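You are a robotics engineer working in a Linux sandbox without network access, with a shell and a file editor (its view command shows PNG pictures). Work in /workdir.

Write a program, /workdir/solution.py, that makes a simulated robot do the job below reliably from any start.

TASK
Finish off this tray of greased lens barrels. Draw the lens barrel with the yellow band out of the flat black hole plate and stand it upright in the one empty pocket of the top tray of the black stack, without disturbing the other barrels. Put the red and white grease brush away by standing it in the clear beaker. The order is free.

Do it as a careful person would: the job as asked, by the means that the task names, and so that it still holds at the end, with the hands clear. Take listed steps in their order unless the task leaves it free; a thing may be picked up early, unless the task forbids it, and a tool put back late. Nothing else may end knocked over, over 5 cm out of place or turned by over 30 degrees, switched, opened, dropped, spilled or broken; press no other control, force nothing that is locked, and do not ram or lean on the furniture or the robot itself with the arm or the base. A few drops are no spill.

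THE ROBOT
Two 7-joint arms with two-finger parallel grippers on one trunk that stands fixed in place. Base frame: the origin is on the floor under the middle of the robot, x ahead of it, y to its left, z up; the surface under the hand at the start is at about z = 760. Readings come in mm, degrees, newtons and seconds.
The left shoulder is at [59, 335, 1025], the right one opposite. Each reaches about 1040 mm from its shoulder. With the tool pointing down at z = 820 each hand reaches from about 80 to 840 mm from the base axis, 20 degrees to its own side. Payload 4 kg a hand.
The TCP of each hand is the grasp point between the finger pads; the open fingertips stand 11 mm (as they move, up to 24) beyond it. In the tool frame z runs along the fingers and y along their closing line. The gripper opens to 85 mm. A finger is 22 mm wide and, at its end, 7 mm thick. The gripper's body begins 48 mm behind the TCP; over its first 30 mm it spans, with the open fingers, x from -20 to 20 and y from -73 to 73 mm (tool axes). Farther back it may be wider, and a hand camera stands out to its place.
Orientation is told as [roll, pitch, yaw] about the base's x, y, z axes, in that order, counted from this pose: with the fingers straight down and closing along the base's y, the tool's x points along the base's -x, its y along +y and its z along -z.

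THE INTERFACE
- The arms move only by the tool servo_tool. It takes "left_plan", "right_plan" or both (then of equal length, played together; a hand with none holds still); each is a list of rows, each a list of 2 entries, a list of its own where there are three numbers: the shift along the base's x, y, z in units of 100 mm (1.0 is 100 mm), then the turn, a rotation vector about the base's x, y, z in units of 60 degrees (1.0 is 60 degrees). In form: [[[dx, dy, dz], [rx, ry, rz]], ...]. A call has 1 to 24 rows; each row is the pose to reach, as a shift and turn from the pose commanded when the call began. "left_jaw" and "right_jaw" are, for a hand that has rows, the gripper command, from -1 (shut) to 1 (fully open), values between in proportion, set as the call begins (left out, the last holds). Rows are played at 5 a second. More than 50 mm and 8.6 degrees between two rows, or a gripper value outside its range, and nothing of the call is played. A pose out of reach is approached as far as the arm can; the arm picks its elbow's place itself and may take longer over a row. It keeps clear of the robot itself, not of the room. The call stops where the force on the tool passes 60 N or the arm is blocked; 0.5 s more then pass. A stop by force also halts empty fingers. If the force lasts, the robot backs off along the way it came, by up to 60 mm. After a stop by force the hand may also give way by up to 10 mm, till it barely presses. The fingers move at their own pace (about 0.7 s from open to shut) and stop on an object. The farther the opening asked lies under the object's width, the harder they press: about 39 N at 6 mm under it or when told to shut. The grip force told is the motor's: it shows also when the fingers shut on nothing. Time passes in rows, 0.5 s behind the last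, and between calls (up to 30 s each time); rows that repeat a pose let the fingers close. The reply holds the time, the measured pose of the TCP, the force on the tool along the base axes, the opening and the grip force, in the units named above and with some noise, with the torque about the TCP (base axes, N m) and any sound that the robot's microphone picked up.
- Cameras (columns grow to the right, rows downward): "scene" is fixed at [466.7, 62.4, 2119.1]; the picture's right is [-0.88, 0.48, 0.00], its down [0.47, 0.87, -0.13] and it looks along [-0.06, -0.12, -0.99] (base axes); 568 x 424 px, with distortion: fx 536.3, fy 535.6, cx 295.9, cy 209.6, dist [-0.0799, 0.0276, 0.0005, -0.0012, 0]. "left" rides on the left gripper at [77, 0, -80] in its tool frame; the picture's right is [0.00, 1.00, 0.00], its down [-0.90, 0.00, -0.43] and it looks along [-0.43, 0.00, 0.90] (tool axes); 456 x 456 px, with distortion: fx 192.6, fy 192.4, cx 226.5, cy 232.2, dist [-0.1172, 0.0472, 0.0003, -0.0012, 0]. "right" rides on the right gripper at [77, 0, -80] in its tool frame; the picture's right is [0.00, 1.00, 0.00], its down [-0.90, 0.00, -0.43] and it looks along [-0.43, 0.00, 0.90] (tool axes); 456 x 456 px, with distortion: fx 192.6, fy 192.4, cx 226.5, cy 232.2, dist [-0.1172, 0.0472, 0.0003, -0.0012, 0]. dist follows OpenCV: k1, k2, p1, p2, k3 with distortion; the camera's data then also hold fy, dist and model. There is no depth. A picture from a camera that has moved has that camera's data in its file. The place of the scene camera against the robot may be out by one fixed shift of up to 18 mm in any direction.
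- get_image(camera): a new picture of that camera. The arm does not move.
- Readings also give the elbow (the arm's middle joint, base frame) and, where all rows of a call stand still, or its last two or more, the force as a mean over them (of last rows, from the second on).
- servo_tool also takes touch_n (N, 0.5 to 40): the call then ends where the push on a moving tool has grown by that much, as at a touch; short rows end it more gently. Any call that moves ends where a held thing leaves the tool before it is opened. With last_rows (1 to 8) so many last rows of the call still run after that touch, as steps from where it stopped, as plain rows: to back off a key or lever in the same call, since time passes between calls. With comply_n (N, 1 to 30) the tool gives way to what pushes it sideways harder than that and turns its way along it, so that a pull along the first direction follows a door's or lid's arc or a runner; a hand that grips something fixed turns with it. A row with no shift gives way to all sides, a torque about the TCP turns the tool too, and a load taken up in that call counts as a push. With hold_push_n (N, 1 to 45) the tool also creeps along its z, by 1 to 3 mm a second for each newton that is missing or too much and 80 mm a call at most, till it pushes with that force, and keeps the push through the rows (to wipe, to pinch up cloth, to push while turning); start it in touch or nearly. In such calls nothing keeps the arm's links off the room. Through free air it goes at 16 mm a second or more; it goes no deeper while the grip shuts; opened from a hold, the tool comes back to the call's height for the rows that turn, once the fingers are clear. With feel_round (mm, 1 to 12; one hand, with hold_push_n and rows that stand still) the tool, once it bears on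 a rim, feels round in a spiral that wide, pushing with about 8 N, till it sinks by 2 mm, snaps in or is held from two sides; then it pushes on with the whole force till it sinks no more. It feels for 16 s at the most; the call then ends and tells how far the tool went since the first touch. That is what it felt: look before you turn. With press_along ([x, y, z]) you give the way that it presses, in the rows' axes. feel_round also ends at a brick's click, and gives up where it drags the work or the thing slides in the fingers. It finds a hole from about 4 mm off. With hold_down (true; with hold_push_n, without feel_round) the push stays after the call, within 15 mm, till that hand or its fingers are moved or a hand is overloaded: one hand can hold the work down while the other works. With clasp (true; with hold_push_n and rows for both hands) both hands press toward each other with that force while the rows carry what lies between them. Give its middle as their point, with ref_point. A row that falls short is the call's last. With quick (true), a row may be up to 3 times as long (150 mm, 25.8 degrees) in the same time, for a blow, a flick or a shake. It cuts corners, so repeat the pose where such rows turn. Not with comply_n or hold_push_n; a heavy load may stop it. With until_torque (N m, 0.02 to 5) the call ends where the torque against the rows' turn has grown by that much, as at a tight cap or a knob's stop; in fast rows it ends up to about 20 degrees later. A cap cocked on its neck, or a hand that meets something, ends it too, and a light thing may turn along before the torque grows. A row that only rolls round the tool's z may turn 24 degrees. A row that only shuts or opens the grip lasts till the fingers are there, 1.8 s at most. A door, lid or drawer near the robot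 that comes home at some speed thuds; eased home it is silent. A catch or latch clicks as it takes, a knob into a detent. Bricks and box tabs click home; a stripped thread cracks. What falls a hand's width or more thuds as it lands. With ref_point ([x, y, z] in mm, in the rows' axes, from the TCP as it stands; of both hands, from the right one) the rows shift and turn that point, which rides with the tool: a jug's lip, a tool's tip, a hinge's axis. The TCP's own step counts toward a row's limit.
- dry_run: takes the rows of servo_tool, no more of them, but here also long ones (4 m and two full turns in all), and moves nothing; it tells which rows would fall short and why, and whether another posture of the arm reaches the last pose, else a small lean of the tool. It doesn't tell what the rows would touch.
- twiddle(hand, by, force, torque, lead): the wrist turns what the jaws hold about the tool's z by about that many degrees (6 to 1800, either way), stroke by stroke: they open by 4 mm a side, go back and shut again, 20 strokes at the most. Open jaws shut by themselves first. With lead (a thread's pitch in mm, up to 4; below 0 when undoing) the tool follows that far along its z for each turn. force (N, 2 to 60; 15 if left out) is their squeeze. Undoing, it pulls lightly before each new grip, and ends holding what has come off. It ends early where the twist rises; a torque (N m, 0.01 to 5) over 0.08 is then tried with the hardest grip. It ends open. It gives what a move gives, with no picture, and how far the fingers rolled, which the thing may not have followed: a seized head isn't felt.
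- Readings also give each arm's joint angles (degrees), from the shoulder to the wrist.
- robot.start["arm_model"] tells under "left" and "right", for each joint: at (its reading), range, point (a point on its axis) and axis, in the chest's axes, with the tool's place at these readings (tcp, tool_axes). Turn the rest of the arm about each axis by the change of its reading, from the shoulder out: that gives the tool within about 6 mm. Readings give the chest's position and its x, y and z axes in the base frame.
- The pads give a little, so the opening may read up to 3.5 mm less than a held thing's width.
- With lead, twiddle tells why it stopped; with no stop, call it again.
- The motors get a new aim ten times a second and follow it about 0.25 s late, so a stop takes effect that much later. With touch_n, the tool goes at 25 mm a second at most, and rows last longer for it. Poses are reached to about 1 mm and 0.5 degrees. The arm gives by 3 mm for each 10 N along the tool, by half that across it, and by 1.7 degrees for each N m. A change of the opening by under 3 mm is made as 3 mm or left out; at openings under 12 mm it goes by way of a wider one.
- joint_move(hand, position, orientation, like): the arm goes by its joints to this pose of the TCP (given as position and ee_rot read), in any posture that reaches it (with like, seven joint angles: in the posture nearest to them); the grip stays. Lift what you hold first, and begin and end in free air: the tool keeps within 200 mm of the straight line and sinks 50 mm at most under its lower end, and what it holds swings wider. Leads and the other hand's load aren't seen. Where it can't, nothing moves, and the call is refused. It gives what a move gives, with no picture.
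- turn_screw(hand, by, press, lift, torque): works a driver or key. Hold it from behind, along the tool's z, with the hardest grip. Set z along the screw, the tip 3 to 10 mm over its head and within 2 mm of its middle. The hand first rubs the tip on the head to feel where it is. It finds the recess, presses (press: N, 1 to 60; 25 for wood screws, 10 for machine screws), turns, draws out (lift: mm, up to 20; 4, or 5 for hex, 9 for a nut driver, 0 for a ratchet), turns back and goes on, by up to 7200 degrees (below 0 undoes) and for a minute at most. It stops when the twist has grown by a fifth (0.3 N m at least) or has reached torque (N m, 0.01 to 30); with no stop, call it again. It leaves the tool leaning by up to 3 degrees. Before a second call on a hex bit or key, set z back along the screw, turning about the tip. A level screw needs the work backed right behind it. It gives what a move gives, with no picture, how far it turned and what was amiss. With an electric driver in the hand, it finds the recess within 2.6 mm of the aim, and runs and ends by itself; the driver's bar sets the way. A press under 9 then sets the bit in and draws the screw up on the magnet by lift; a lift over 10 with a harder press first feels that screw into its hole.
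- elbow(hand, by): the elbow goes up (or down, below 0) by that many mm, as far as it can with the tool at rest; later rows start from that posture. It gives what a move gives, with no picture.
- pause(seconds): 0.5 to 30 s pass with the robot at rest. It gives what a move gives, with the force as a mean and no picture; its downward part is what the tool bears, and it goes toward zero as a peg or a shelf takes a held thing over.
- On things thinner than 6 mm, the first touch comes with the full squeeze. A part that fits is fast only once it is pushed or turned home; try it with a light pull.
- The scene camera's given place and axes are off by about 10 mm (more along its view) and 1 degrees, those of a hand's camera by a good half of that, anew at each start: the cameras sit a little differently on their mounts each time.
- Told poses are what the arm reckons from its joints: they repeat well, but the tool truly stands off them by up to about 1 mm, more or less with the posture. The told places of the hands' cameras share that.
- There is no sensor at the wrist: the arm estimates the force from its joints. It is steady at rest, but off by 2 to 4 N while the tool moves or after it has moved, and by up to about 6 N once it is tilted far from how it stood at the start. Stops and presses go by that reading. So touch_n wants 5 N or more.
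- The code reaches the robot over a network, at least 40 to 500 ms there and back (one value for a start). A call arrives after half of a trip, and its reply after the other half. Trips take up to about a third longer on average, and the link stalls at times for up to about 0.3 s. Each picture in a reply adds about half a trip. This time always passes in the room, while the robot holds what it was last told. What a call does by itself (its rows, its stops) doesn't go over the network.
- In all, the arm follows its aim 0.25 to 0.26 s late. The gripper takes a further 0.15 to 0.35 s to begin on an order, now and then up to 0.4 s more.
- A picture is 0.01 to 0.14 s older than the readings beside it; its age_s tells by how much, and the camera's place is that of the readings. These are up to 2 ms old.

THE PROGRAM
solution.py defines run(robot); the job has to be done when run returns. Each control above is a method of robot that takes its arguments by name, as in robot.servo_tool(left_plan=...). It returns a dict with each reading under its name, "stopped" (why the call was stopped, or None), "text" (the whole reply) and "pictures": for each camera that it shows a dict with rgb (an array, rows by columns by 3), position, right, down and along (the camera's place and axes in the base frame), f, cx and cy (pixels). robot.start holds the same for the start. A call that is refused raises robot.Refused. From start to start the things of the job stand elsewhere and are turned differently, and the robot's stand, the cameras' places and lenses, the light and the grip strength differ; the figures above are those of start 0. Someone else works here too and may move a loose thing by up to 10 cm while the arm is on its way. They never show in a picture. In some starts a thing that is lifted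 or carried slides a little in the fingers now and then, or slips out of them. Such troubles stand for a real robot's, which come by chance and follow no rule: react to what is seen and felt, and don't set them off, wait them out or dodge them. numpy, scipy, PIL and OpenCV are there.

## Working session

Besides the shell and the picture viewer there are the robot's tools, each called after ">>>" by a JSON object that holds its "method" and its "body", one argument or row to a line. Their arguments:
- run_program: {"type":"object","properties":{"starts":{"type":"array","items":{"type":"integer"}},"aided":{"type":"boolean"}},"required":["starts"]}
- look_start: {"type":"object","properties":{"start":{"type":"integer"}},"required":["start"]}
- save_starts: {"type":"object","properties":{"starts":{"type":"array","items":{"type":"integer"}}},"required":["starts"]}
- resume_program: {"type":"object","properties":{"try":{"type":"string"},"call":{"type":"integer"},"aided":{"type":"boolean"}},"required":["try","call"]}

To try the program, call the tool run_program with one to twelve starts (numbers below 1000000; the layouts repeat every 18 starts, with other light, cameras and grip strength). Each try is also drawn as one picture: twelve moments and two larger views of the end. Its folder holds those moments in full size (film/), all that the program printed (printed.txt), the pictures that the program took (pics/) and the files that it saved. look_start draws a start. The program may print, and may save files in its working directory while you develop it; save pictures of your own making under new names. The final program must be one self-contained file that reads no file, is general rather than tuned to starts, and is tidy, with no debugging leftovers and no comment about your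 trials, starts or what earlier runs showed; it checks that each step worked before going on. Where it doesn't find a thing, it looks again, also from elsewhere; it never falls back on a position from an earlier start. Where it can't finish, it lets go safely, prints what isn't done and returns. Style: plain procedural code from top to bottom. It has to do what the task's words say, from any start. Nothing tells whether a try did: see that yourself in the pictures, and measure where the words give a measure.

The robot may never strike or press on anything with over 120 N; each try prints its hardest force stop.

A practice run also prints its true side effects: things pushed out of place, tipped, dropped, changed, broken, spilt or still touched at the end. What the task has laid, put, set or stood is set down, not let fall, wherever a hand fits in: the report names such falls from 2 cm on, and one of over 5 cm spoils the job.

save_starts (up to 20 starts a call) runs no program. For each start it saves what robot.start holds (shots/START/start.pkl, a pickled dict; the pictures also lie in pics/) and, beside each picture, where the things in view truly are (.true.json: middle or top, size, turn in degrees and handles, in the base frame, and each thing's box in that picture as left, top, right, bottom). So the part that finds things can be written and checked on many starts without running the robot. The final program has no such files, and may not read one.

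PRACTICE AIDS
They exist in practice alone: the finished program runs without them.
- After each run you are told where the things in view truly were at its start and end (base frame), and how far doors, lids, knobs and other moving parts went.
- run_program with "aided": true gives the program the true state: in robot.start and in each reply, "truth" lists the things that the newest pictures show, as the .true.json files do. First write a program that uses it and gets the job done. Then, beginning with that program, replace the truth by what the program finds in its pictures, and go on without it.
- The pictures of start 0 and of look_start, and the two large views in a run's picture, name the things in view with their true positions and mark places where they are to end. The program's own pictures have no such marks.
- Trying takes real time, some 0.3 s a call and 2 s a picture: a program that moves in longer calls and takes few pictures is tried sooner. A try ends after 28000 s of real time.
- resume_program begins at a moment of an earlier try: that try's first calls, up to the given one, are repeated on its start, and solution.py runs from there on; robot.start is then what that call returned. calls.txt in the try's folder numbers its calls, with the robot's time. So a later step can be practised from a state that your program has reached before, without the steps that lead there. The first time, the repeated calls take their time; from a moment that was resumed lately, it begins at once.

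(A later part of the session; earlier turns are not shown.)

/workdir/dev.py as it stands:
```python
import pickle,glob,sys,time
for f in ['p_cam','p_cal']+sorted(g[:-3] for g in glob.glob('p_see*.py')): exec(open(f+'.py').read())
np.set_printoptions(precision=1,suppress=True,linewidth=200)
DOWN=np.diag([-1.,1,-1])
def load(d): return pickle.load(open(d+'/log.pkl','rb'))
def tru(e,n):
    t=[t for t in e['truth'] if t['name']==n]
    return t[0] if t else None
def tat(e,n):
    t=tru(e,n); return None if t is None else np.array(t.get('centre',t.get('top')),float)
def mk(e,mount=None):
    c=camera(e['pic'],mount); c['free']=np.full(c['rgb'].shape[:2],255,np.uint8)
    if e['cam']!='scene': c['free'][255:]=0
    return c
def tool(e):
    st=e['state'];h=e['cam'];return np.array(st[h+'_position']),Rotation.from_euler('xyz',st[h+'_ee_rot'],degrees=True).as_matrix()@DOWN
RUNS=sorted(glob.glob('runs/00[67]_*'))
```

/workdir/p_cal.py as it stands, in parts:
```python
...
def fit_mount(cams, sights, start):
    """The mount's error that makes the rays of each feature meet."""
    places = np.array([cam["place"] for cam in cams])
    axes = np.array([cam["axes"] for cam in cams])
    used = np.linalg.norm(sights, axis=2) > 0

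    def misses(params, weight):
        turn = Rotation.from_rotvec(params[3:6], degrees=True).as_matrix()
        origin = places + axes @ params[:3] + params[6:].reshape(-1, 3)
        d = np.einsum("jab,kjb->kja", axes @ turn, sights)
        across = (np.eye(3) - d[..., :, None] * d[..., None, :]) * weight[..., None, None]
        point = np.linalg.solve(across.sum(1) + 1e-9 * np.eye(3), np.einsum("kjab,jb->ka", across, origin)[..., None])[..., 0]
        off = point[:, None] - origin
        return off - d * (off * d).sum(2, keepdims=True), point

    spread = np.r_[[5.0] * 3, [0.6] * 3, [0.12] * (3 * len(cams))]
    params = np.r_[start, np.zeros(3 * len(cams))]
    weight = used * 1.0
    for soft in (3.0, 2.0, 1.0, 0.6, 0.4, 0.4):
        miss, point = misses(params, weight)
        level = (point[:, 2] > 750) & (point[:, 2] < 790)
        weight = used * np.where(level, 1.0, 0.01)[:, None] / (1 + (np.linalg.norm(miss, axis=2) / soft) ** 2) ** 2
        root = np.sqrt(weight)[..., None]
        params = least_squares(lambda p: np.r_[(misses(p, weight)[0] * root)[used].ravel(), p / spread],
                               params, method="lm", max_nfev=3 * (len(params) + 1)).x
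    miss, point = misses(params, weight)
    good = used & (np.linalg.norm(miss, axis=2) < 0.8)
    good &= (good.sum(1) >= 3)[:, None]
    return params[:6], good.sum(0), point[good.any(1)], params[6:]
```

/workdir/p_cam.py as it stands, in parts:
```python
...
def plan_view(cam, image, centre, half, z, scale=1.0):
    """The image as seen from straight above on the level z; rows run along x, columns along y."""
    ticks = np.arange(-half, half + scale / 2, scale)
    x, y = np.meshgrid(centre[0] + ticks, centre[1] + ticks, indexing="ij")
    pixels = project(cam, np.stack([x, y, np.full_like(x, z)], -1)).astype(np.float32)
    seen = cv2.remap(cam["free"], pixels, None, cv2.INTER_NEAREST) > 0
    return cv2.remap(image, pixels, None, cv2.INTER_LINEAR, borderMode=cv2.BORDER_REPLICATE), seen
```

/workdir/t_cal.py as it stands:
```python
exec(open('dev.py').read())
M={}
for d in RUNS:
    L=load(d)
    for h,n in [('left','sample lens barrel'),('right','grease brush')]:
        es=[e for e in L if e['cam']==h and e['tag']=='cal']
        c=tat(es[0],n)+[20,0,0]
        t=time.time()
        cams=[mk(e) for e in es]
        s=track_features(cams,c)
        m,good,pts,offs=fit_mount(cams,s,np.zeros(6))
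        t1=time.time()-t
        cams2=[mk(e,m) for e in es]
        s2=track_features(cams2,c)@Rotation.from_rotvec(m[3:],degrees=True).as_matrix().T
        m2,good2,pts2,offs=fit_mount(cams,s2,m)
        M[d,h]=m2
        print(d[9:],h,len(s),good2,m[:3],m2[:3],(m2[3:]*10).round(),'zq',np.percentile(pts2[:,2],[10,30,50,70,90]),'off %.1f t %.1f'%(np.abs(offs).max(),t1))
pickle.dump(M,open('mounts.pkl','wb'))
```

```bash
cd /workdir && cat base.py aid2.py aid3.py lsheet.py sheet.py; ls runs
```

```text
import numpy as np, cv2, pickle, time
from scipy.spatial.transform import Rotation as Rot
np.set_printoptions(precision=1, suppress=True, linewidth=200)
DOWN = np.diag([-1.0, 1.0, -1.0])
S = {}
LOG = []
def log(*a):
    with open('log.txt', 'a') as f: print(*a, file=f)
def pose(hand, r=None):
    r = r or S['r']
    return np.array(r[hand + '_position'], float), Rot.from_euler('xyz', r[hand + '_ee_rot'], degrees=True).as_matrix() @ DOWN
def ori(yaw=0, pitch=0, roll=0):
    return Rot.from_euler('xyz', [roll, pitch, yaw], degrees=True).as_matrix() @ DOWN
MAIN = ['sample lens barrel', 'front right pocket', 'grease brush', 'beaker']
def take(r):
    for x in r.get('truth') or []:
        old = S.setdefault('T', {}).get(x['name'])
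        c = x.get('centre', x.get('top'))
        if x['name'] in MAIN and old and (np.linalg.norm(np.subtract(c, old.get('centre', old.get('top')))) > 1.5 or old.get('tilt') != x.get('tilt')):
            log('    T', x['name'], c, x.get('yaw'), x.get('tilt'))
        S['T'][x['name']] = x
def move(robot, hand, p, R=None, gap=None, step=40, hold=1, **kw):
    p0, R0 = pose(hand)
    R = R0 if R is None else R
    d = np.array(p, float) - p0
    w = Rot.from_matrix(R @ R0.T).as_rotvec(degrees=True)
    n = int(max(1, np.ceil(np.linalg.norm(d) / step), np.ceil(np.linalg.norm(w) / 8)))
    if n > 23:
        move(robot, hand, p0 + d / 2, Rot.from_rotvec(w / 2, degrees=True).as_matrix() @ R0, gap, step, 0, **kw)
        return move(robot, hand, p, R, None, step, hold, **kw)
    rows = [[list(d * (i + 1) / n / 100), list(w * (i + 1) / n / 60)] for i in range(n)]
    rows += [rows[-1]] * min(hold, 24 - n)
    a = {hand + '_plan': rows}
    if gap is not None: a[hand + '_jaw'] = gap / 42.5 - 1
    S['r'] = r = robot.servo_tool(**a, **kw)
    log('move', hand, np.array(p), '->', r[hand + '_position'], r[hand + '_ee_rot'], 'gap', r[hand + '_finger_gap'], r[hand + '_grasp_force'], (r['stopped'] or '')[:150], 't', r['time_s'], np.array(r[hand+'_joint angles']).round(), [l[:150] for l in r['text'].split(chr(10)) if ':' not in l or 'reach' in l or 'sound' in l or 'heard' in l])
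    take(r)
    return r
def snap(robot, cam, tag=''):
    r = robot.get_image(camera=cam)
    take(r)
    LOG.append(dict(tag=tag, cam=cam, pic=r['pictures'][cam], truth=r.get('truth'), state={k: v for k, v in S['r'].items() if k not in ('pictures', 'truth', 'arm_model')}))
    pickle.dump(LOG, open('log.pkl', 'wb'))
    log('  snap', len(LOG) - 1, cam, tag)
    return r
def truth(name):
    return S['T'].get(name)
def at(name):
    t = truth(name); return np.array(t.get('centre', t.get('top')), float)
def view(robot, hand, P, yaw, pitch, D, tag, side=0, up=15, gap=None):
    R = ori(yaw, pitch)
    d = np.array([-np.sin(np.radians(up)), side, np.cos(np.radians(up))])
    move(robot, hand, P - R @ (np.array([77, 0, -80.]) + D * d / np.linalg.norm(d)), R, gap=gap)
    return snap(robot, hand, tag)
def barrel(robot):
    B = 'sample lens barrel'; K = 'front right pocket'
    P = at(B) * [1, 1, 0] + [20, 0, 774]
    for yaw, pitch, D in [(0, 0, 330), (60, -25, 300), (130, 0, 270), (70, 20, 270), (0, -25, 270)]:
        view(robot, 'left', P, yaw, pitch, D, 'cal')
    view(robot, 'left', at(K) + [60, 70, 20], 20, 0, 290, 'tray', up=20)
    view(robot, 'left', at(K) + [0, 0, 18], 0, 0, 180, 'pocket')
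    for k in range(3):
        b = at(B)
        move(robot, 'left', [b[0], b[1], 950], ori(0), gap=40); snap(robot, 'left', 'over950')
        b = at(B)
        move(robot, 'left', [b[0], b[1], 850]); snap(robot, 'left', 'over850')
        b = at(B)
        move(robot, 'left', [b[0], b[1], 850])
        move(robot, 'left', [b[0], b[1], 817], touch_n=8); snap(robot, 'left', 'around')
        move(robot, 'left', pose('left')[0], gap=15, hold=5); snap(robot, 'left', 'gripped')
        move(robot, 'left', [b[0], b[1], 835], step=4); snap(robot, 'left', 'lifted')
        move(robot, 'left', [b[0], b[1], 950]); snap(robot, 'left', 'held')
        if S['r']['left_finger_gap'] > 20: break
        print('barrel lost', truth(B))
        if truth(B)['tilt'] > 10: return
    k = at(K)
    move(robot, 'left', [k[0] + 40, k[1], 945]); snap(robot, 'left', 'heldpocket')
    k = at(K)
    move(robot, 'left', [k[0] + 30, k[1], 940]); snap(robot, 'left', 'heldpocket')
    off = at(B) - pose('left')[0]; k = at(K)
    if S['r']['left_finger_gap'] < 20:
        print('barrel lost later', truth(B)); return
    if np.linalg.norm(off - [0, 0, -27]) > 2 or truth(B)['tilt'] > 1: print('barrel slid', off, truth(B)['tilt'])
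    move(robot, 'left', k - off + [0, 0, 42]); snap(robot, 'left', 'abovepocket')
    move(robot, 'left', k - off + [0, 0, 14], step=3, touch_n=6); snap(robot, 'left', 'seated')
    move(robot, 'left', pose('left')[0], gap=34, hold=5)
    move(robot, 'left', [k[0], k[1], 950]); snap(robot, 'left', 'done')
    view(robot, 'left', at(K) + [0, 0, 18], 0, -15, 200, 'done', gap=85)
def brush(robot):
    B = 'grease brush'
    def aim():
        t = truth(B); c = np.array(t['centre']); yaw = t['yaw']
        u = np.array([np.cos(np.radians(yaw)), np.sin(np.radians(yaw)), 0])
        return c + 17 * u, yaw - 180
    P = at(B) + [40, 20, 0]
    for yaw, pitch, D in [(0, 0, 330), (-60, -25, 300), (-120, 20, 270), (-180, 0, 270)]:
        view(robot, 'right', P, yaw, pitch, D, 'cal')
    be = at('beaker'); az = np.degrees(np.arctan2(be[1] + 335, be[0] - 59)) + 10
    view(robot, 'right', be + [0, 0, 50], az - 180, 40, 330, 'beaker')
    view(robot, 'right', be + [0, 0, 50], az - 180, 50, 270, 'beaker', side=0.3)
    for k in range(3):
        g, yaw = aim()
        move(robot, 'right', [g[0], g[1], 920], ori(yaw), gap=22); snap(robot, 'right', 'over920')
        g, yaw = aim()
        move(robot, 'right', [g[0], g[1], 825], ori(yaw)); snap(robot, 'right', 'over825')
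        g, yaw = aim()
        move(robot, 'right', [g[0], g[1], 825], ori(yaw))
        move(robot, 'right', [g[0], g[1], 778], step=3, touch_n=6)
        move(robot, 'right', pose('right')[0] + [0, 0, 2]); snap(robot, 'right', 'around')
        move(robot, 'right', pose('right')[0], gap=0, hold=5); snap(robot, 'right', 'gripped')
        move(robot, 'right', [g[0], g[1], 830], step=10); snap(robot, 'right', 'lifted')
        move(robot, 'right', [g[0], g[1], 980]); snap(robot, 'right', 'held')
        if S['r']['right_finger_gap'] > 4: break
        print('brush lost', truth(B))
    be = at('beaker'); az = np.degrees(np.arctan2(be[1] + 335, be[0] - 59)) + 10
    a = np.array([np.cos(np.radians(az)), np.sin(np.radians(az)), 0])
    view(robot, 'right', be + [0, 0, 50], az - 180, 40, 300, 'heldbeaker', side=-0.3, up=10)
    view(robot, 'right', at('beaker') + [0, 0, 50], az - 180, 55, 300, 'heldbeaker', side=0.3, up=10)
    if S['r']['right_finger_gap'] < 4:
        print('brush lost later', truth(B)); return
    be = at('beaker')
    p, R = pose('right'); off = R.T @ (at(B) - p)
    if np.linalg.norm(off - [-17, 0, 22]) > 3 or abs(truth(B)['tilt'] - 55) > 2: print('brush slid', off, truth(B)['tilt'])
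    foot = off - [105, 0, 0]
    move(robot, 'left', [500, 280, 1080], ori(60, 20)); view(robot, 'left', be + [0, 0, 60], 120, 65, 380, 'leftbeaker', up=10)
    R = ori(az + 180, 80)
    move(robot, 'right', be + [0, 0, 110] - R @ foot, R); snap(robot, 'right', 'abovebeaker'); snap(robot, 'left', 'abovebeaker'); snap(robot, 'scene', 'abovebeaker')
    be = at('beaker')
    move(robot, 'right', be + [0, 0, 110] - R @ foot, R)
    move(robot, 'right', be + [0, 0, 50] - R @ foot, R)
    R = ori(az + 180, 64)
    move(robot, 'right', be - 23 * a + [0, 0, 12] - R @ foot, R)
    move(robot, 'right', be - 23 * a + [0, 0, -5] - R @ foot, R, step=2, touch_n=5); snap(robot, 'right', 'seated')
    move(robot, 'right', pose('right')[0], gap=40, hold=5)
    move(robot, 'right', pose('right')[0] - 80 * R[:, 2], gap=85); snap(robot, 'right', 'done'); snap(robot, 'left', 'done')
    t0 = truth(B)['tilt']
    take(robot.pause(seconds=20)); snap(robot, 'scene', 'done')
    print('brush', at(B) - at('beaker'), t0, truth(B)['tilt'], 'barrel', at('sample lens barrel') - at('front right pocket'))
def run(robot):
    S['r'] = robot.start
    take(robot.start)
    pickle.dump(robot.start, open('start.pkl', 'wb'))
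    first = {n: at(n) for n in MAIN}
    move(robot, 'right', [380, -340, 1100])
    barrel(robot)
    move(robot, 'left', [380, 340, 1100], ori(0), gap=85)
    brush(robot)
    print({n: at(n) - first[n] for n in MAIN[1::2]})
def shuffle(robot, hand, name, home, n, amp):
    out = []
    last = None
    for i in range(n):
        r = move(robot, hand, home + [amp * (i % 2), 0, 0], step=20)
        p, R = pose(hand); t = truth(name); o = R.T @ (at(name) - p)
        if r['stopped']:
            out.append(f"t{r['time_s']} LOST {at(name)} {t['tilt']}"); break
        cur = np.r_[o, t['tilt'], t['yaw']]
        if last is None or np.abs(cur - last).max() > 1.7:
            out.append(f"t{r['time_s']} {cur.round()}"); last = cur
    print(hand, ' '.join(out), 'end', r['time_s'])
    return not r['stopped']
def run(robot):
    S['r'] = robot.start
    take(robot.start)
    B = 'sample lens barrel'
    move(robot, 'right', [380, -340, 1100])
    b = at(B)
    move(robot, 'left', [b[0], b[1], 900], ori(0), gap=40)
    for k in range(3):
        b = at(B)
        move(robot, 'left', [b[0], b[1], 860], gap=40)
        move(robot, 'left', [b[0], b[1], 816])
        move(robot, 'left', pose('left')[0], gap=15, hold=5)
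        r = move(robot, 'left', [b[0], b[1], 835], step=4)
        if r['stopped']: print('lost at lift', r['time_s']); continue
        if shuffle(robot, 'left', B, np.array([b[0], b[1], 830]), 25, 30):
            move(robot, 'left', [b[0], b[1], 830]); move(robot, 'left', [b[0], b[1], 816], step=3, touch_n=6)
            move(robot, 'left', pose('left')[0], gap=40, hold=4); break
        if truth(B)['tilt'] > 10: break
    move(robot, 'left', pose('left')[0] + [0, 0, 150]); move(robot, 'left', [380, 340, 1100])
    B = 'grease brush'
    for k in range(3):
        t = truth(B); yaw = t['yaw']; g = at(B) + 17 * np.array([np.cos(np.radians(yaw)), np.sin(np.radians(yaw)), 0])
        move(robot, 'right', [g[0], g[1], 920], ori(yaw - 180), gap=22)
        move(robot, 'right', [g[0], g[1], 805])
        move(robot, 'right', [g[0], g[1], 778], step=2, touch_n=6)
        move(robot, 'right', pose('right')[0] + [0, 0, 0.5])
        move(robot, 'right', pose('right')[0], gap=0, hold=5)
        if shuffle(robot, 'right', B, np.array([g[0], g[1], 850]), 25, -60): break
    snap(robot, 'right')
import pickle,cv2,numpy as np,sys,glob
# usage: lsheet.py out scale cols cam:tag[,cam:tag] rundirs...
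out,sc,cols,tags=sys.argv[1],float(sys.argv[2]),int(sys.argv[3]),sys.argv[4].split(',')
ims=[]
for d in sys.argv[5:]:
  for i,e in enumerate(pickle.load(open(d+'/log.pkl','rb'))):
    if e['cam']+':'+e['tag'] in tags or str(i) in tags:
        im=cv2.resize(e['pic']['rgb'][:,:,::-1].copy(),None,fx=sc,fy=sc,interpolation=cv2.INTER_CUBIC if sc>1 else cv2.INTER_AREA)
        cv2.putText(im,f"{d.split('start')[-1]}/{i}:{e['tag']}",(5,15),0,0.5,(0,255,0),1); ims.append(im)
h=max(i.shape[0] for i in ims);w=max(i.shape[1] for i in ims)
ims=[cv2.copyMakeBorder(i,0,h-i.shape[0],0,w-i.shape[1],0) for i in ims]
while len(ims)%cols: ims.append(np.zeros_like(ims[0]))
cv2.imwrite(out,np.vstack([np.hstack(ims[i:i+cols]) for i in range(0,len(ims),cols)]))
import pickle,cv2,numpy as np,sys,glob
# usage: sheet.py rundir out scale cols idx...
d,out,sc,cols=sys.argv[1],sys.argv[2],float(sys.argv[3]),int(sys.argv[4])
fs=sorted(glob.glob(d+'/pics/*.png'))
idx=[int(i) for i in sys.argv[5:]] or range(len(fs))
ims=[]
for i in idx:
    im=cv2.imread(fs[i]); im=cv2.resize(im,None,fx=sc,fy=sc,interpolation=cv2.INTER_CUBIC if sc>1 else cv2.INTER_AREA)
    cv2.putText(im,f'{i}:'+fs[i].split('/')[-1][:-4],(5,20),0,0.6,(0,255,0),2); ims.append(im)
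h=max(i.shape[0] for i in ims);w=max(i.shape[1] for i in ims)
ims=[cv2.copyMakeBorder(i,0,h-i.shape[0],0,w-i.shape[1],0) for i in ims]
while len(ims)%cols: ims.append(np.zeros_like(ims[0]))
cv2.imwrite(out,np.vstack([np.hstack(ims[i:i+cols]) for i in range(0,len(ims),cols)]))
print(len(fs))
002_start21
003_start1
004_start1
005_start1
005_start8
006_start12
006_start14
006_start15
006_start2
006_start5
006_start7
007_start100
007_start1009
007_start201
007_start302
007_start403
007_start504
007_start605
007_start706
007_start807
007_start908
008_start201
008_start403
008_start706
008_start908
```

View /workdir/start0/pics/000_scene.png

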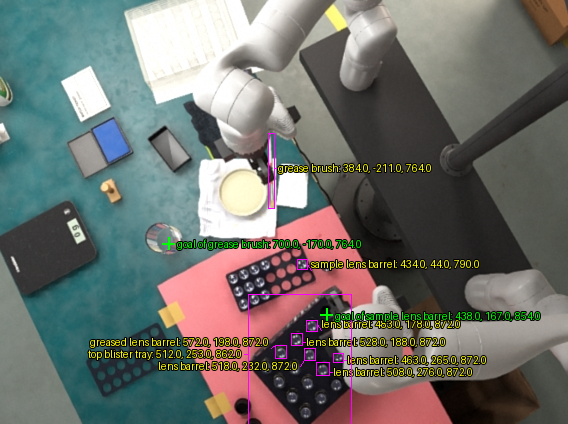

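```bash
cd /workdir && python lsheet.py v/a.png 1 4 left:cal,left:tray,left:pocket,left:over950,left:over850,left:around,left:held,left:heldpocket,left:abovepocket,left:seated,left:done runs/007_start100 && python t_cal.py
```

```text
start12 left 110 [72 56 67 73 58] [ 5.   2.9 -0.5] [ 5.3  2.7 -1. ] [-1. -1.  2.] zq [772.3 773.4 773.6 773.8 783.9] off 0.0 t 0.4
start12 right 46 [28 15 28 27] [-0.4  1.2  2.1] [-0.8  2.3  1.7] [2. 0. 2.] zq [762.5 771.6 772.9 773.2 773.6] off 0.0 t 0.2
start14 left 100 [76 55 65 73 59] [-2.9  4.6 -1.5] [-2.6  4.8 -2. ] [ 0. -0. -1.] zq [771.9 773.6 774.  774.2 776.8] off 0.1 t 0.5
start14 right 37 [23 12 23 22] [ 0.2 -3.8  1.2] [-0.3 -4.4  0.6] [-1.  1. -1.] zq [763.2 768.5 771.  771.3 772.4] off 0.0 t 0.2
start15 left 97 [75 61 67 75 61] [ 7.5  1.4 -1.1] [ 7.1  1.8 -0.6] [1. 1. 1.] zq [772.6 773.8 774.1 774.2 775.3] off 0.0 t 0.3
start15 right 47 [25 16 26 24] [-2.9 -1.3  1.3] [-3.4 -1.4  1.6] [0. 1. 1.] zq [763.4 768.8 773.2 773.8 774.8] off 0.0 t 0.2
start2 left 98 [75 64 61 73 57] [-0.1 -4.5 -1. ] [-0.4 -4.5 -0.7] [ 0.  1. -2.] zq [769.5 773.4 773.6 773.8 774.3] off 0.1 t 0.3
start2 right 38 [24 10 25 22] [-2.   3.1  2.4] [-2.   2.7  2.1] [-1. -0.  1.] zq [761.9 765.1 770.8 771.5 772.4] off 0.0 t 0.2
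start5 left 97 [74 52 69 75 59] [-5.6 -5.3  1.5] [-5.2 -5.6  1.5] [-1. -1.  0.] zq [771.3 773.6 773.8 773.9 774.3] off 0.0 t 0.3
start5 right 48 [24 17 26 26] [4.3 6.2 1.1] [ 4.3  6.8 -1.2] [ 0.  0. -0.] zq [765.3 772.1 772.3 772.8 773.8] off 0.0 t 0.2
start7 left 94 [76 63 73 76 66] [6.6 3.2 6.1] [6.  3.4 6.1] [ 0.  1. -0.] zq [772.9 773.7 774.  774.2 774.7] off 0.0 t 0.3
start7 right 39 [19 15 22 21] [0.1 0.2 2.2] [-0.1  0.5  2.2] [1. 0. 0.] zq [761.9 771.2 771.9 772.1 772.5] off 0.0 t 0.2
start100 left 92 [79 55 72 69 65] [ 7.  -0.7  1.6] [ 6.7 -1.   1.8] [-0.  1. -1.] zq [773.  774.1 774.3 774.5 775.1] off 0.1 t 0.3
start100 right 47 [26 20 28 27] [-1.4  0.2 -1.2] [-1.9  0.6 -1.6] [ 1.  1. -1.] zq [764.2 771.6 771.9 772.4 773. ] off 0.0 t 0.2
start1009 left 91 [80 61 71 75 59] [ 2.5 -4.7 -1.9] [ 2.4 -4.8 -2.3] [-0.  0. -1.] zq [771.9 773.6 773.9 774.2 774.9] off 0.0 t 0.3
start1009 right 46 [27 22 30 28] [ 2.1 -1.  -1.5] [ 2.3 -0.9 -0.9] [ 0. -0. -0.] zq [764.1 772.7 773.  773.2 775. ] off 0.0 t 0.2
start201 left 104 [72 52 63 72 60] [2.9 0.6 0.6] [2.3 0.  0.2] [-1.  1.  2.] zq [771.5 772.8 773.2 773.5 776. ] off 0.0 t 0.3
start201 right 47 [34 26 34 29] [-5.3  2.3  0.7] [-4.8  2.4  0.6] [ 0. -1.  2.] zq [761.8 771.9 772.4 772.8 773.1] off 0.0 t 0.2
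start302 left 113 [79 57 69 75 61] [-0.   4.9  2.5] [-0.2  5.3  3. ] [ 1. -0.  2.] zq [772.5 773.  773.2 773.5 773.9] off 0.1 t 0.4
start302 right 49 [26 21 31 31] [ 1.4  0.2 -1.6] [ 1.2 -0.1  0.1] [ 0.  1. -2.] zq [763.8 771.4 771.7 772.  773. ] off 0.0 t 0.2
start403 left 106 [84 64 75 82 68] [ 6.4 -6.2 -0.3] [ 6.3 -6.4 -1.1] [-1.  0. -0.] zq [773.1 773.5 773.8 774.1 774.8] off 0.0 t 0.3
start403 right 40 [20 20 25 24] [-3.2  4.3  1.4] [-4.3  4.4  1.9] [-5.  1. -0.] zq [762.6 770.2 770.9 771.  771.4] off 0.0 t 0.2
start504 left 97 [70 58 67 63 53] [ -3.6 -10.6  -1.6] [ -3.9 -11.5  -1.9] [-1.  0. -0.] zq [765.5 773.3 773.7 774.  774.4] off 0.1 t 0.3
start504 right 39 [18 12 20 17] [-2.6  2.7  2.4] [-2.6  2.4  1.3] [-1. -0.  1.] zq [764.7 771.5 772.  772.5 773.8] off 0.0 t 0.2
start605 left 101 [81 65 71 79 68] [-0.  -2.1  1.7] [-0.2 -2.3  1.4] [-0.  0.  1.] zq [771.3 772.7 773.  773.2 773.6] off 0.0 t 0.4
start605 right 51 [28 21 30 29] [0.4 1.8 0.1] [ 0.5  1.7 -0.7] [-0.  0. -1.] zq [764.8 772.1 772.3 772.6 773.4] off 0.0 t 0.2
start706 left 118 [78 47 73 76 66] [-2.1  3.   1.8] [-2.6  3.3  2.1] [ 1.  2. -2.] zq [766.8 772.6 772.9 773.2 775.3] off 0.0 t 0.4
start706 right 49 [25 25 28 28] [-2.7  2.  -1.1] [-3.   2.5 -1.8] [ 1.  1. -0.] zq [768.8 771.2 771.3 771.5 771.7] off 0.0 t 0.2
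start807 left 113 [74 66 71 75 67] [8.4 3.  6.2] [8.7 2.6 7.2] [-0. -1. -1.] zq [772.9 773.3 773.5 773.7 774.3] off 0.0 t 0.3
start807 right 48 [24 15 27 26] [1.6 0.  0.6] [1.4 0.2 0.8] [ 0.  1. -1.] zq [763.8 772.5 773.4 773.9 778.5] off 0.0 t 0.2
start908 left 105 [82 67 70 78 69] [-2.3  1.3  1. ] [-2.1  0.8  1.1] [-1. -1.  1.] zq [770.8 773.  773.3 773.6 774.2] off 0.0 t 0.3
start908 right 51 [30 21 31 29] [ 2.6 -0.2 -0.3] [ 2.3  0.2 -0.6] [ 1.  1. -0.] zq [763.5 771.4 771.9 772.1 772.3] off 0.0 t 0.3
```

View /workdir/v/a.png

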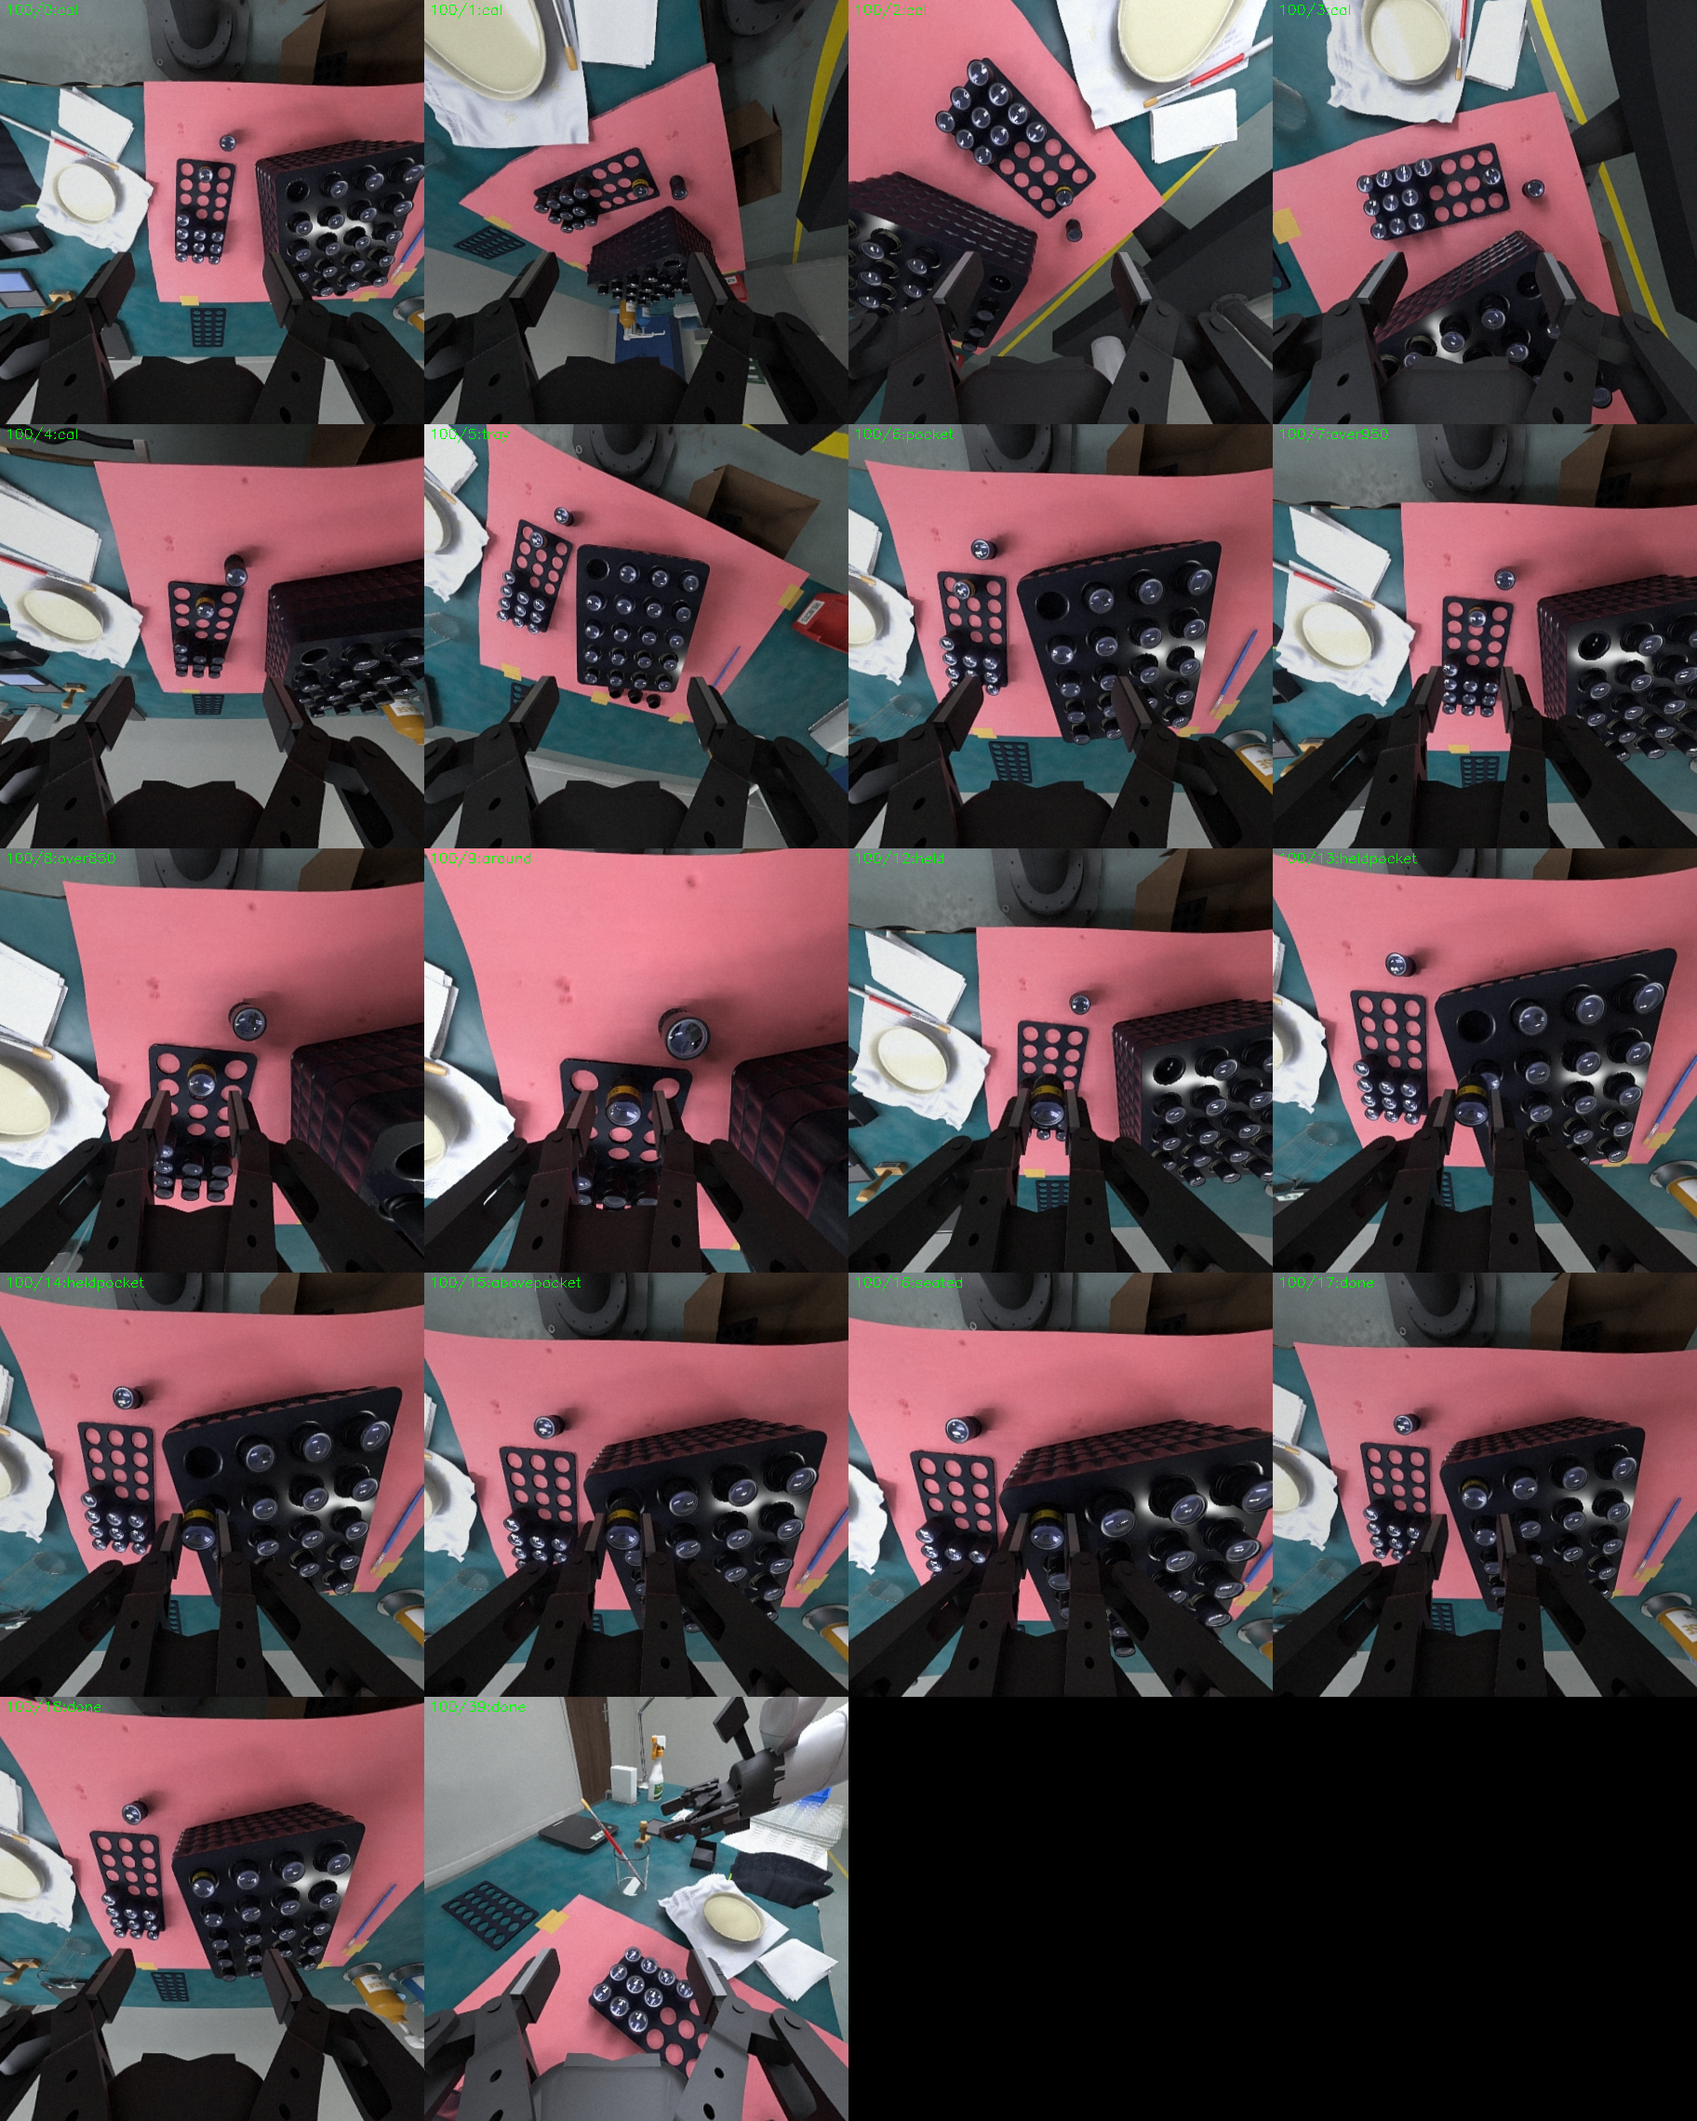

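```bash
cd /workdir && sed -i 's/(misses(p, weight)\[0\] \* root)\[used\].ravel(), p \/ spread/(misses(p, weight)[0] * root)[used].ravel() \/ 0.25, p \/ spread/; s/\[0.12\] \* (3/[0.2] * (3/' p_cal.py && python t_cal.py && cat > t_plan.py <<'E'
exec(open('dev.py').read())
M=pickle.load(open('mounts.pkl','rb'))
rows=[]
for d in RUNS[::3]:
    L=load(d); row=[]
    for tag,n,z in [('cal','sample lens barrel',808),('over950','sample lens barrel',808),('over850','sample lens barrel',808),('held','sample lens barrel',None),('tray','front right pocket',872),('pocket','front right pocket',872),('heldpocket','front right pocket',872),('done','sample lens barrel',890)]:
        e=[e for e in L if e['cam']=='left' and e['tag']==tag][0]
        c=mk(e,M[d,'left']); p=tat(e,n)
        if p is None: p=tat(L[0],n)
        im,_=plan_view(c,c['rgb'],p,27,z or p[2]+18,0.25)
        im=(255*(im/255.)**0.6).astype(np.uint8)[:,:,::-1].copy()
        r=14 if 'pocket' in n else 12
        for a in range(0,360,30): cv2.circle(im,(int(round(108+4*r*np.cos(np.radians(a)))),int(round(108+4*r*np.sin(np.radians(a))))),1,(0,255,0),-1)
        row.append(im)
    rows.append(np.hstack(row))
cv2.imwrite('v/a.png',np.vstack(rows))
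E
python t_plan.py
```

```text
start12 left 110 [78 60 71 77 62] [ 5.1  3.1 -3. ] [ 5.4  2.8 -3.4] [-1. -1.  1.] zq [772.9 773.3 773.6 773.8 785.8] off 0.3 t 0.4
start12 right 46 [30 17 31 31] [-0.2  1.9  3.9] [-0.4  2.1  2.6] [ 0. -0.  2.] zq [762.1 765.4 772.8 773.  773.5] off 0.2 t 0.2
start14 left 100 [76 59 66 70 61] [-2.4  5.1 -4.3] [-2.2  5.1 -4.5] [ 0. -1.  1.] zq [771.9 773.5 773.8 774.1 774.5] off 0.2 t 0.3
start14 right 37 [23 14 25 24] [-0.1 -5.7  4. ] [-0.4 -5.7  1.8] [-1.  1. -0.] zq [762.3 768.1 770.2 770.6 771. ] off 0.2 t 0.2
start15 left 97 [71 58 63 72 61] [ 7.8  1.8 -1.1] [ 7.7  2.1 -1.6] [0. 0. 0.] zq [773.  773.9 774.1 774.3 774.8] off 0.3 t 0.3
start15 right 47 [24 19 24 23] [-2.5 -2.2  2.9] [-2.6 -2.   2.2] [ 0. -0.  1.] zq [763.2 771.8 773.1 773.5 773.9] off 0.2 t 0.2
start2 left 98 [74 59 63 73 57] [-0.6 -4.2 -0.5] [-0.7 -3.6  0.3] [ 1.  0. -1.] zq [769.3 773.3 773.5 773.8 774. ] off 0.3 t 0.3
start2 right 38 [27 15 27 24] [-1.1  1.4 13.2] [-0.9  1.4 10.9] [-1.  1. -2.] zq [761.7 767.9 771.1 771.4 775.7] off 0.2 t 0.2
start5 left 97 [74 52 71 76 57] [-4.9 -5.1  3.9] [-5.  -5.   3.7] [0. 0. 0.] zq [765.3 773.4 773.7 773.9 774.6] off 0.2 t 0.4
start5 right 48 [27 21 28 27] [3.7 8.4 0.3] [ 4.3  8.7 -7.6] [-2. -0.  2.] zq [764.2 772.7 772.9 773.3 774.2] off 0.1 t 0.2
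start7 left 94 [83 66 77 81 67] [ 6.5  2.1 14.1] [ 6.3  2.7 12.9] [1. 0. 0.] zq [772.2 773.7 773.9 774.1 774.8] off 0.2 t 0.4
start7 right 39 [25 15 28 25] [-0.6  0.7  8. ] [-1.1  1.4  6.3] [1. 1. 0.] zq [762.2 765.  771.9 772.3 772.7] off 0.2 t 0.2
start100 left 92 [79 65 72 78 68] [ 6.6 -1.6  3.7] [ 6.6 -1.2  3.1] [ 0.  0. -1.] zq [771.8 774.1 774.3 774.5 775.2] off 0.5 t 0.3
start100 right 47 [23 18 26 25] [-2.8  2.7 -3.8] [-3.   2.7 -5.5] [-0.  1. -2.] zq [764.4 772.3 772.6 773.  778.8] off 0.2 t 0.2
start1009 left 91 [81 61 69 75 60] [ 2.  -4.5 -2.8] [ 1.8 -4.7 -2.2] [-0.  0. -1.] zq [772.  773.8 774.  774.3 774.9] off 0.1 t 0.3
start1009 right 46 [27 21 29 26] [ 3.  -0.3 -6.8] [ 3.1 -0.7 -3.3] [ 0. -0. -1.] zq [763.2 770.8 773.1 773.3 773.9] off 0.1 t 0.2
start201 left 104 [78 56 64 77 62] [ 3.1 -0.3  0.7] [ 2.7 -1.   0.6] [-1.  1. -0.] zq [772.1 773.  773.3 773.6 774. ] off 0.2 t 0.3
start201 right 47 [26 22 27 24] [-4.4  2.4 -2.3] [-4.1  2.1  0.8] [ 1. -2.  3.] zq [762.6 772.3 772.5 772.7 773. ] off 0.1 t 0.2
start302 left 113 [79 64 67 78 62] [-1.3  5.3  6.3] [-1.3  6.1  7.6] [ 2. -0.  2.] zq [772.5 773.1 773.3 773.6 773.9] off 0.3 t 0.4
start302 right 49 [25 19 27 26] [ 0.8  1.6 -6.6] [ 0.4  1.3 -3.9] [ 0.  1. -2.] zq [764.  771.8 772.  772.2 773.8] off 0.2 t 0.2
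start403 left 106 [84 65 75 82 66] [ 6.1 -7.3 -0.3] [ 5.7 -7.  -1.7] [ 0.  1. -2.] zq [773.3 773.7 773.9 774.3 774.7] off 0.2 t 0.4
start403 right 40 [32 26 34 31] [-3.4  2.7  9.4] [-5.3  7.5 -1. ] [3. 3. 0.] zq [761.8 771.7 772.  772.3 772.4] off 0.4 t 0.2
start504 left 97 [73 59 68 71 55] [ -4.4 -11.7  -5.1] [ -4.5 -11.9  -4.7] [-0.  0.  0.] zq [770.  773.3 773.7 774.  774.5] off 0.4 t 0.3
start504 right 39 [31 16 33 31] [-2.1  1.2 16.5] [-2.4  1.4 14.8] [-0.  1.  0.] zq [763.7 770.3 772.3 772.9 774.6] off 0.2 t 0.2
start605 left 101 [81 61 66 76 69] [-0.7 -2.5  4. ] [-0.9 -2.1  3.6] [ 1.  0. -0.] zq [771.4 772.8 773.1 773.4 774.2] off 0.2 t 0.3
start605 right 51 [22 19 25 24] [ 0.1  3.2 -3.7] [ 0.8  2.3 -4.2] [-2. -1. -0.] zq [763.6 772.2 772.5 772.9 773.8] off 0.2 t 0.2
start706 left 118 [80 59 66 76 64] [-2.8  3.7  4.5] [-3.2  4.2  3.7] [ 1.  1. -2.] zq [770.7 772.5 772.8 773.2 773.9] off 0.3 t 0.3
start706 right 49 [31 23 32 29] [-2.9  4.4 -8. ] [-3.6  4.8 -4. ] [ 2.  1. -1.] zq [763.  772.  772.2 772.4 773. ] off 0.3 t 0.2
start807 left 113 [79 61 70 76 68] [ 8.2  1.3 17.4] [ 8.4  1.5 16.2] [-0. -0. -0.] zq [771.  773.3 773.5 773.7 774.3] off 0.2 t 0.3
start807 right 48 [27 19 29 28] [1.4 0.6 3.4] [1.2 0.4 2.2] [-1.  1. -2.] zq [764.5 772.9 773.5 773.7 774. ] off 0.1 t 0.2
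start908 left 105 [76 64 65 73 65] [-3.1  1.9  2.4] [-3.   1.8  2.1] [-0. -0.  0.] zq [769.9 773.  773.3 773.5 774.1] off 0.2 t 0.3
start908 right 51 [28 19 29 27] [ 3.1  0.8 -3.1] [ 3.6 -0.  -2.3] [-1. -1.  0.] zq [761.2 771.2 771.7 772.2 772.4] off 0.2 t 0.2
```

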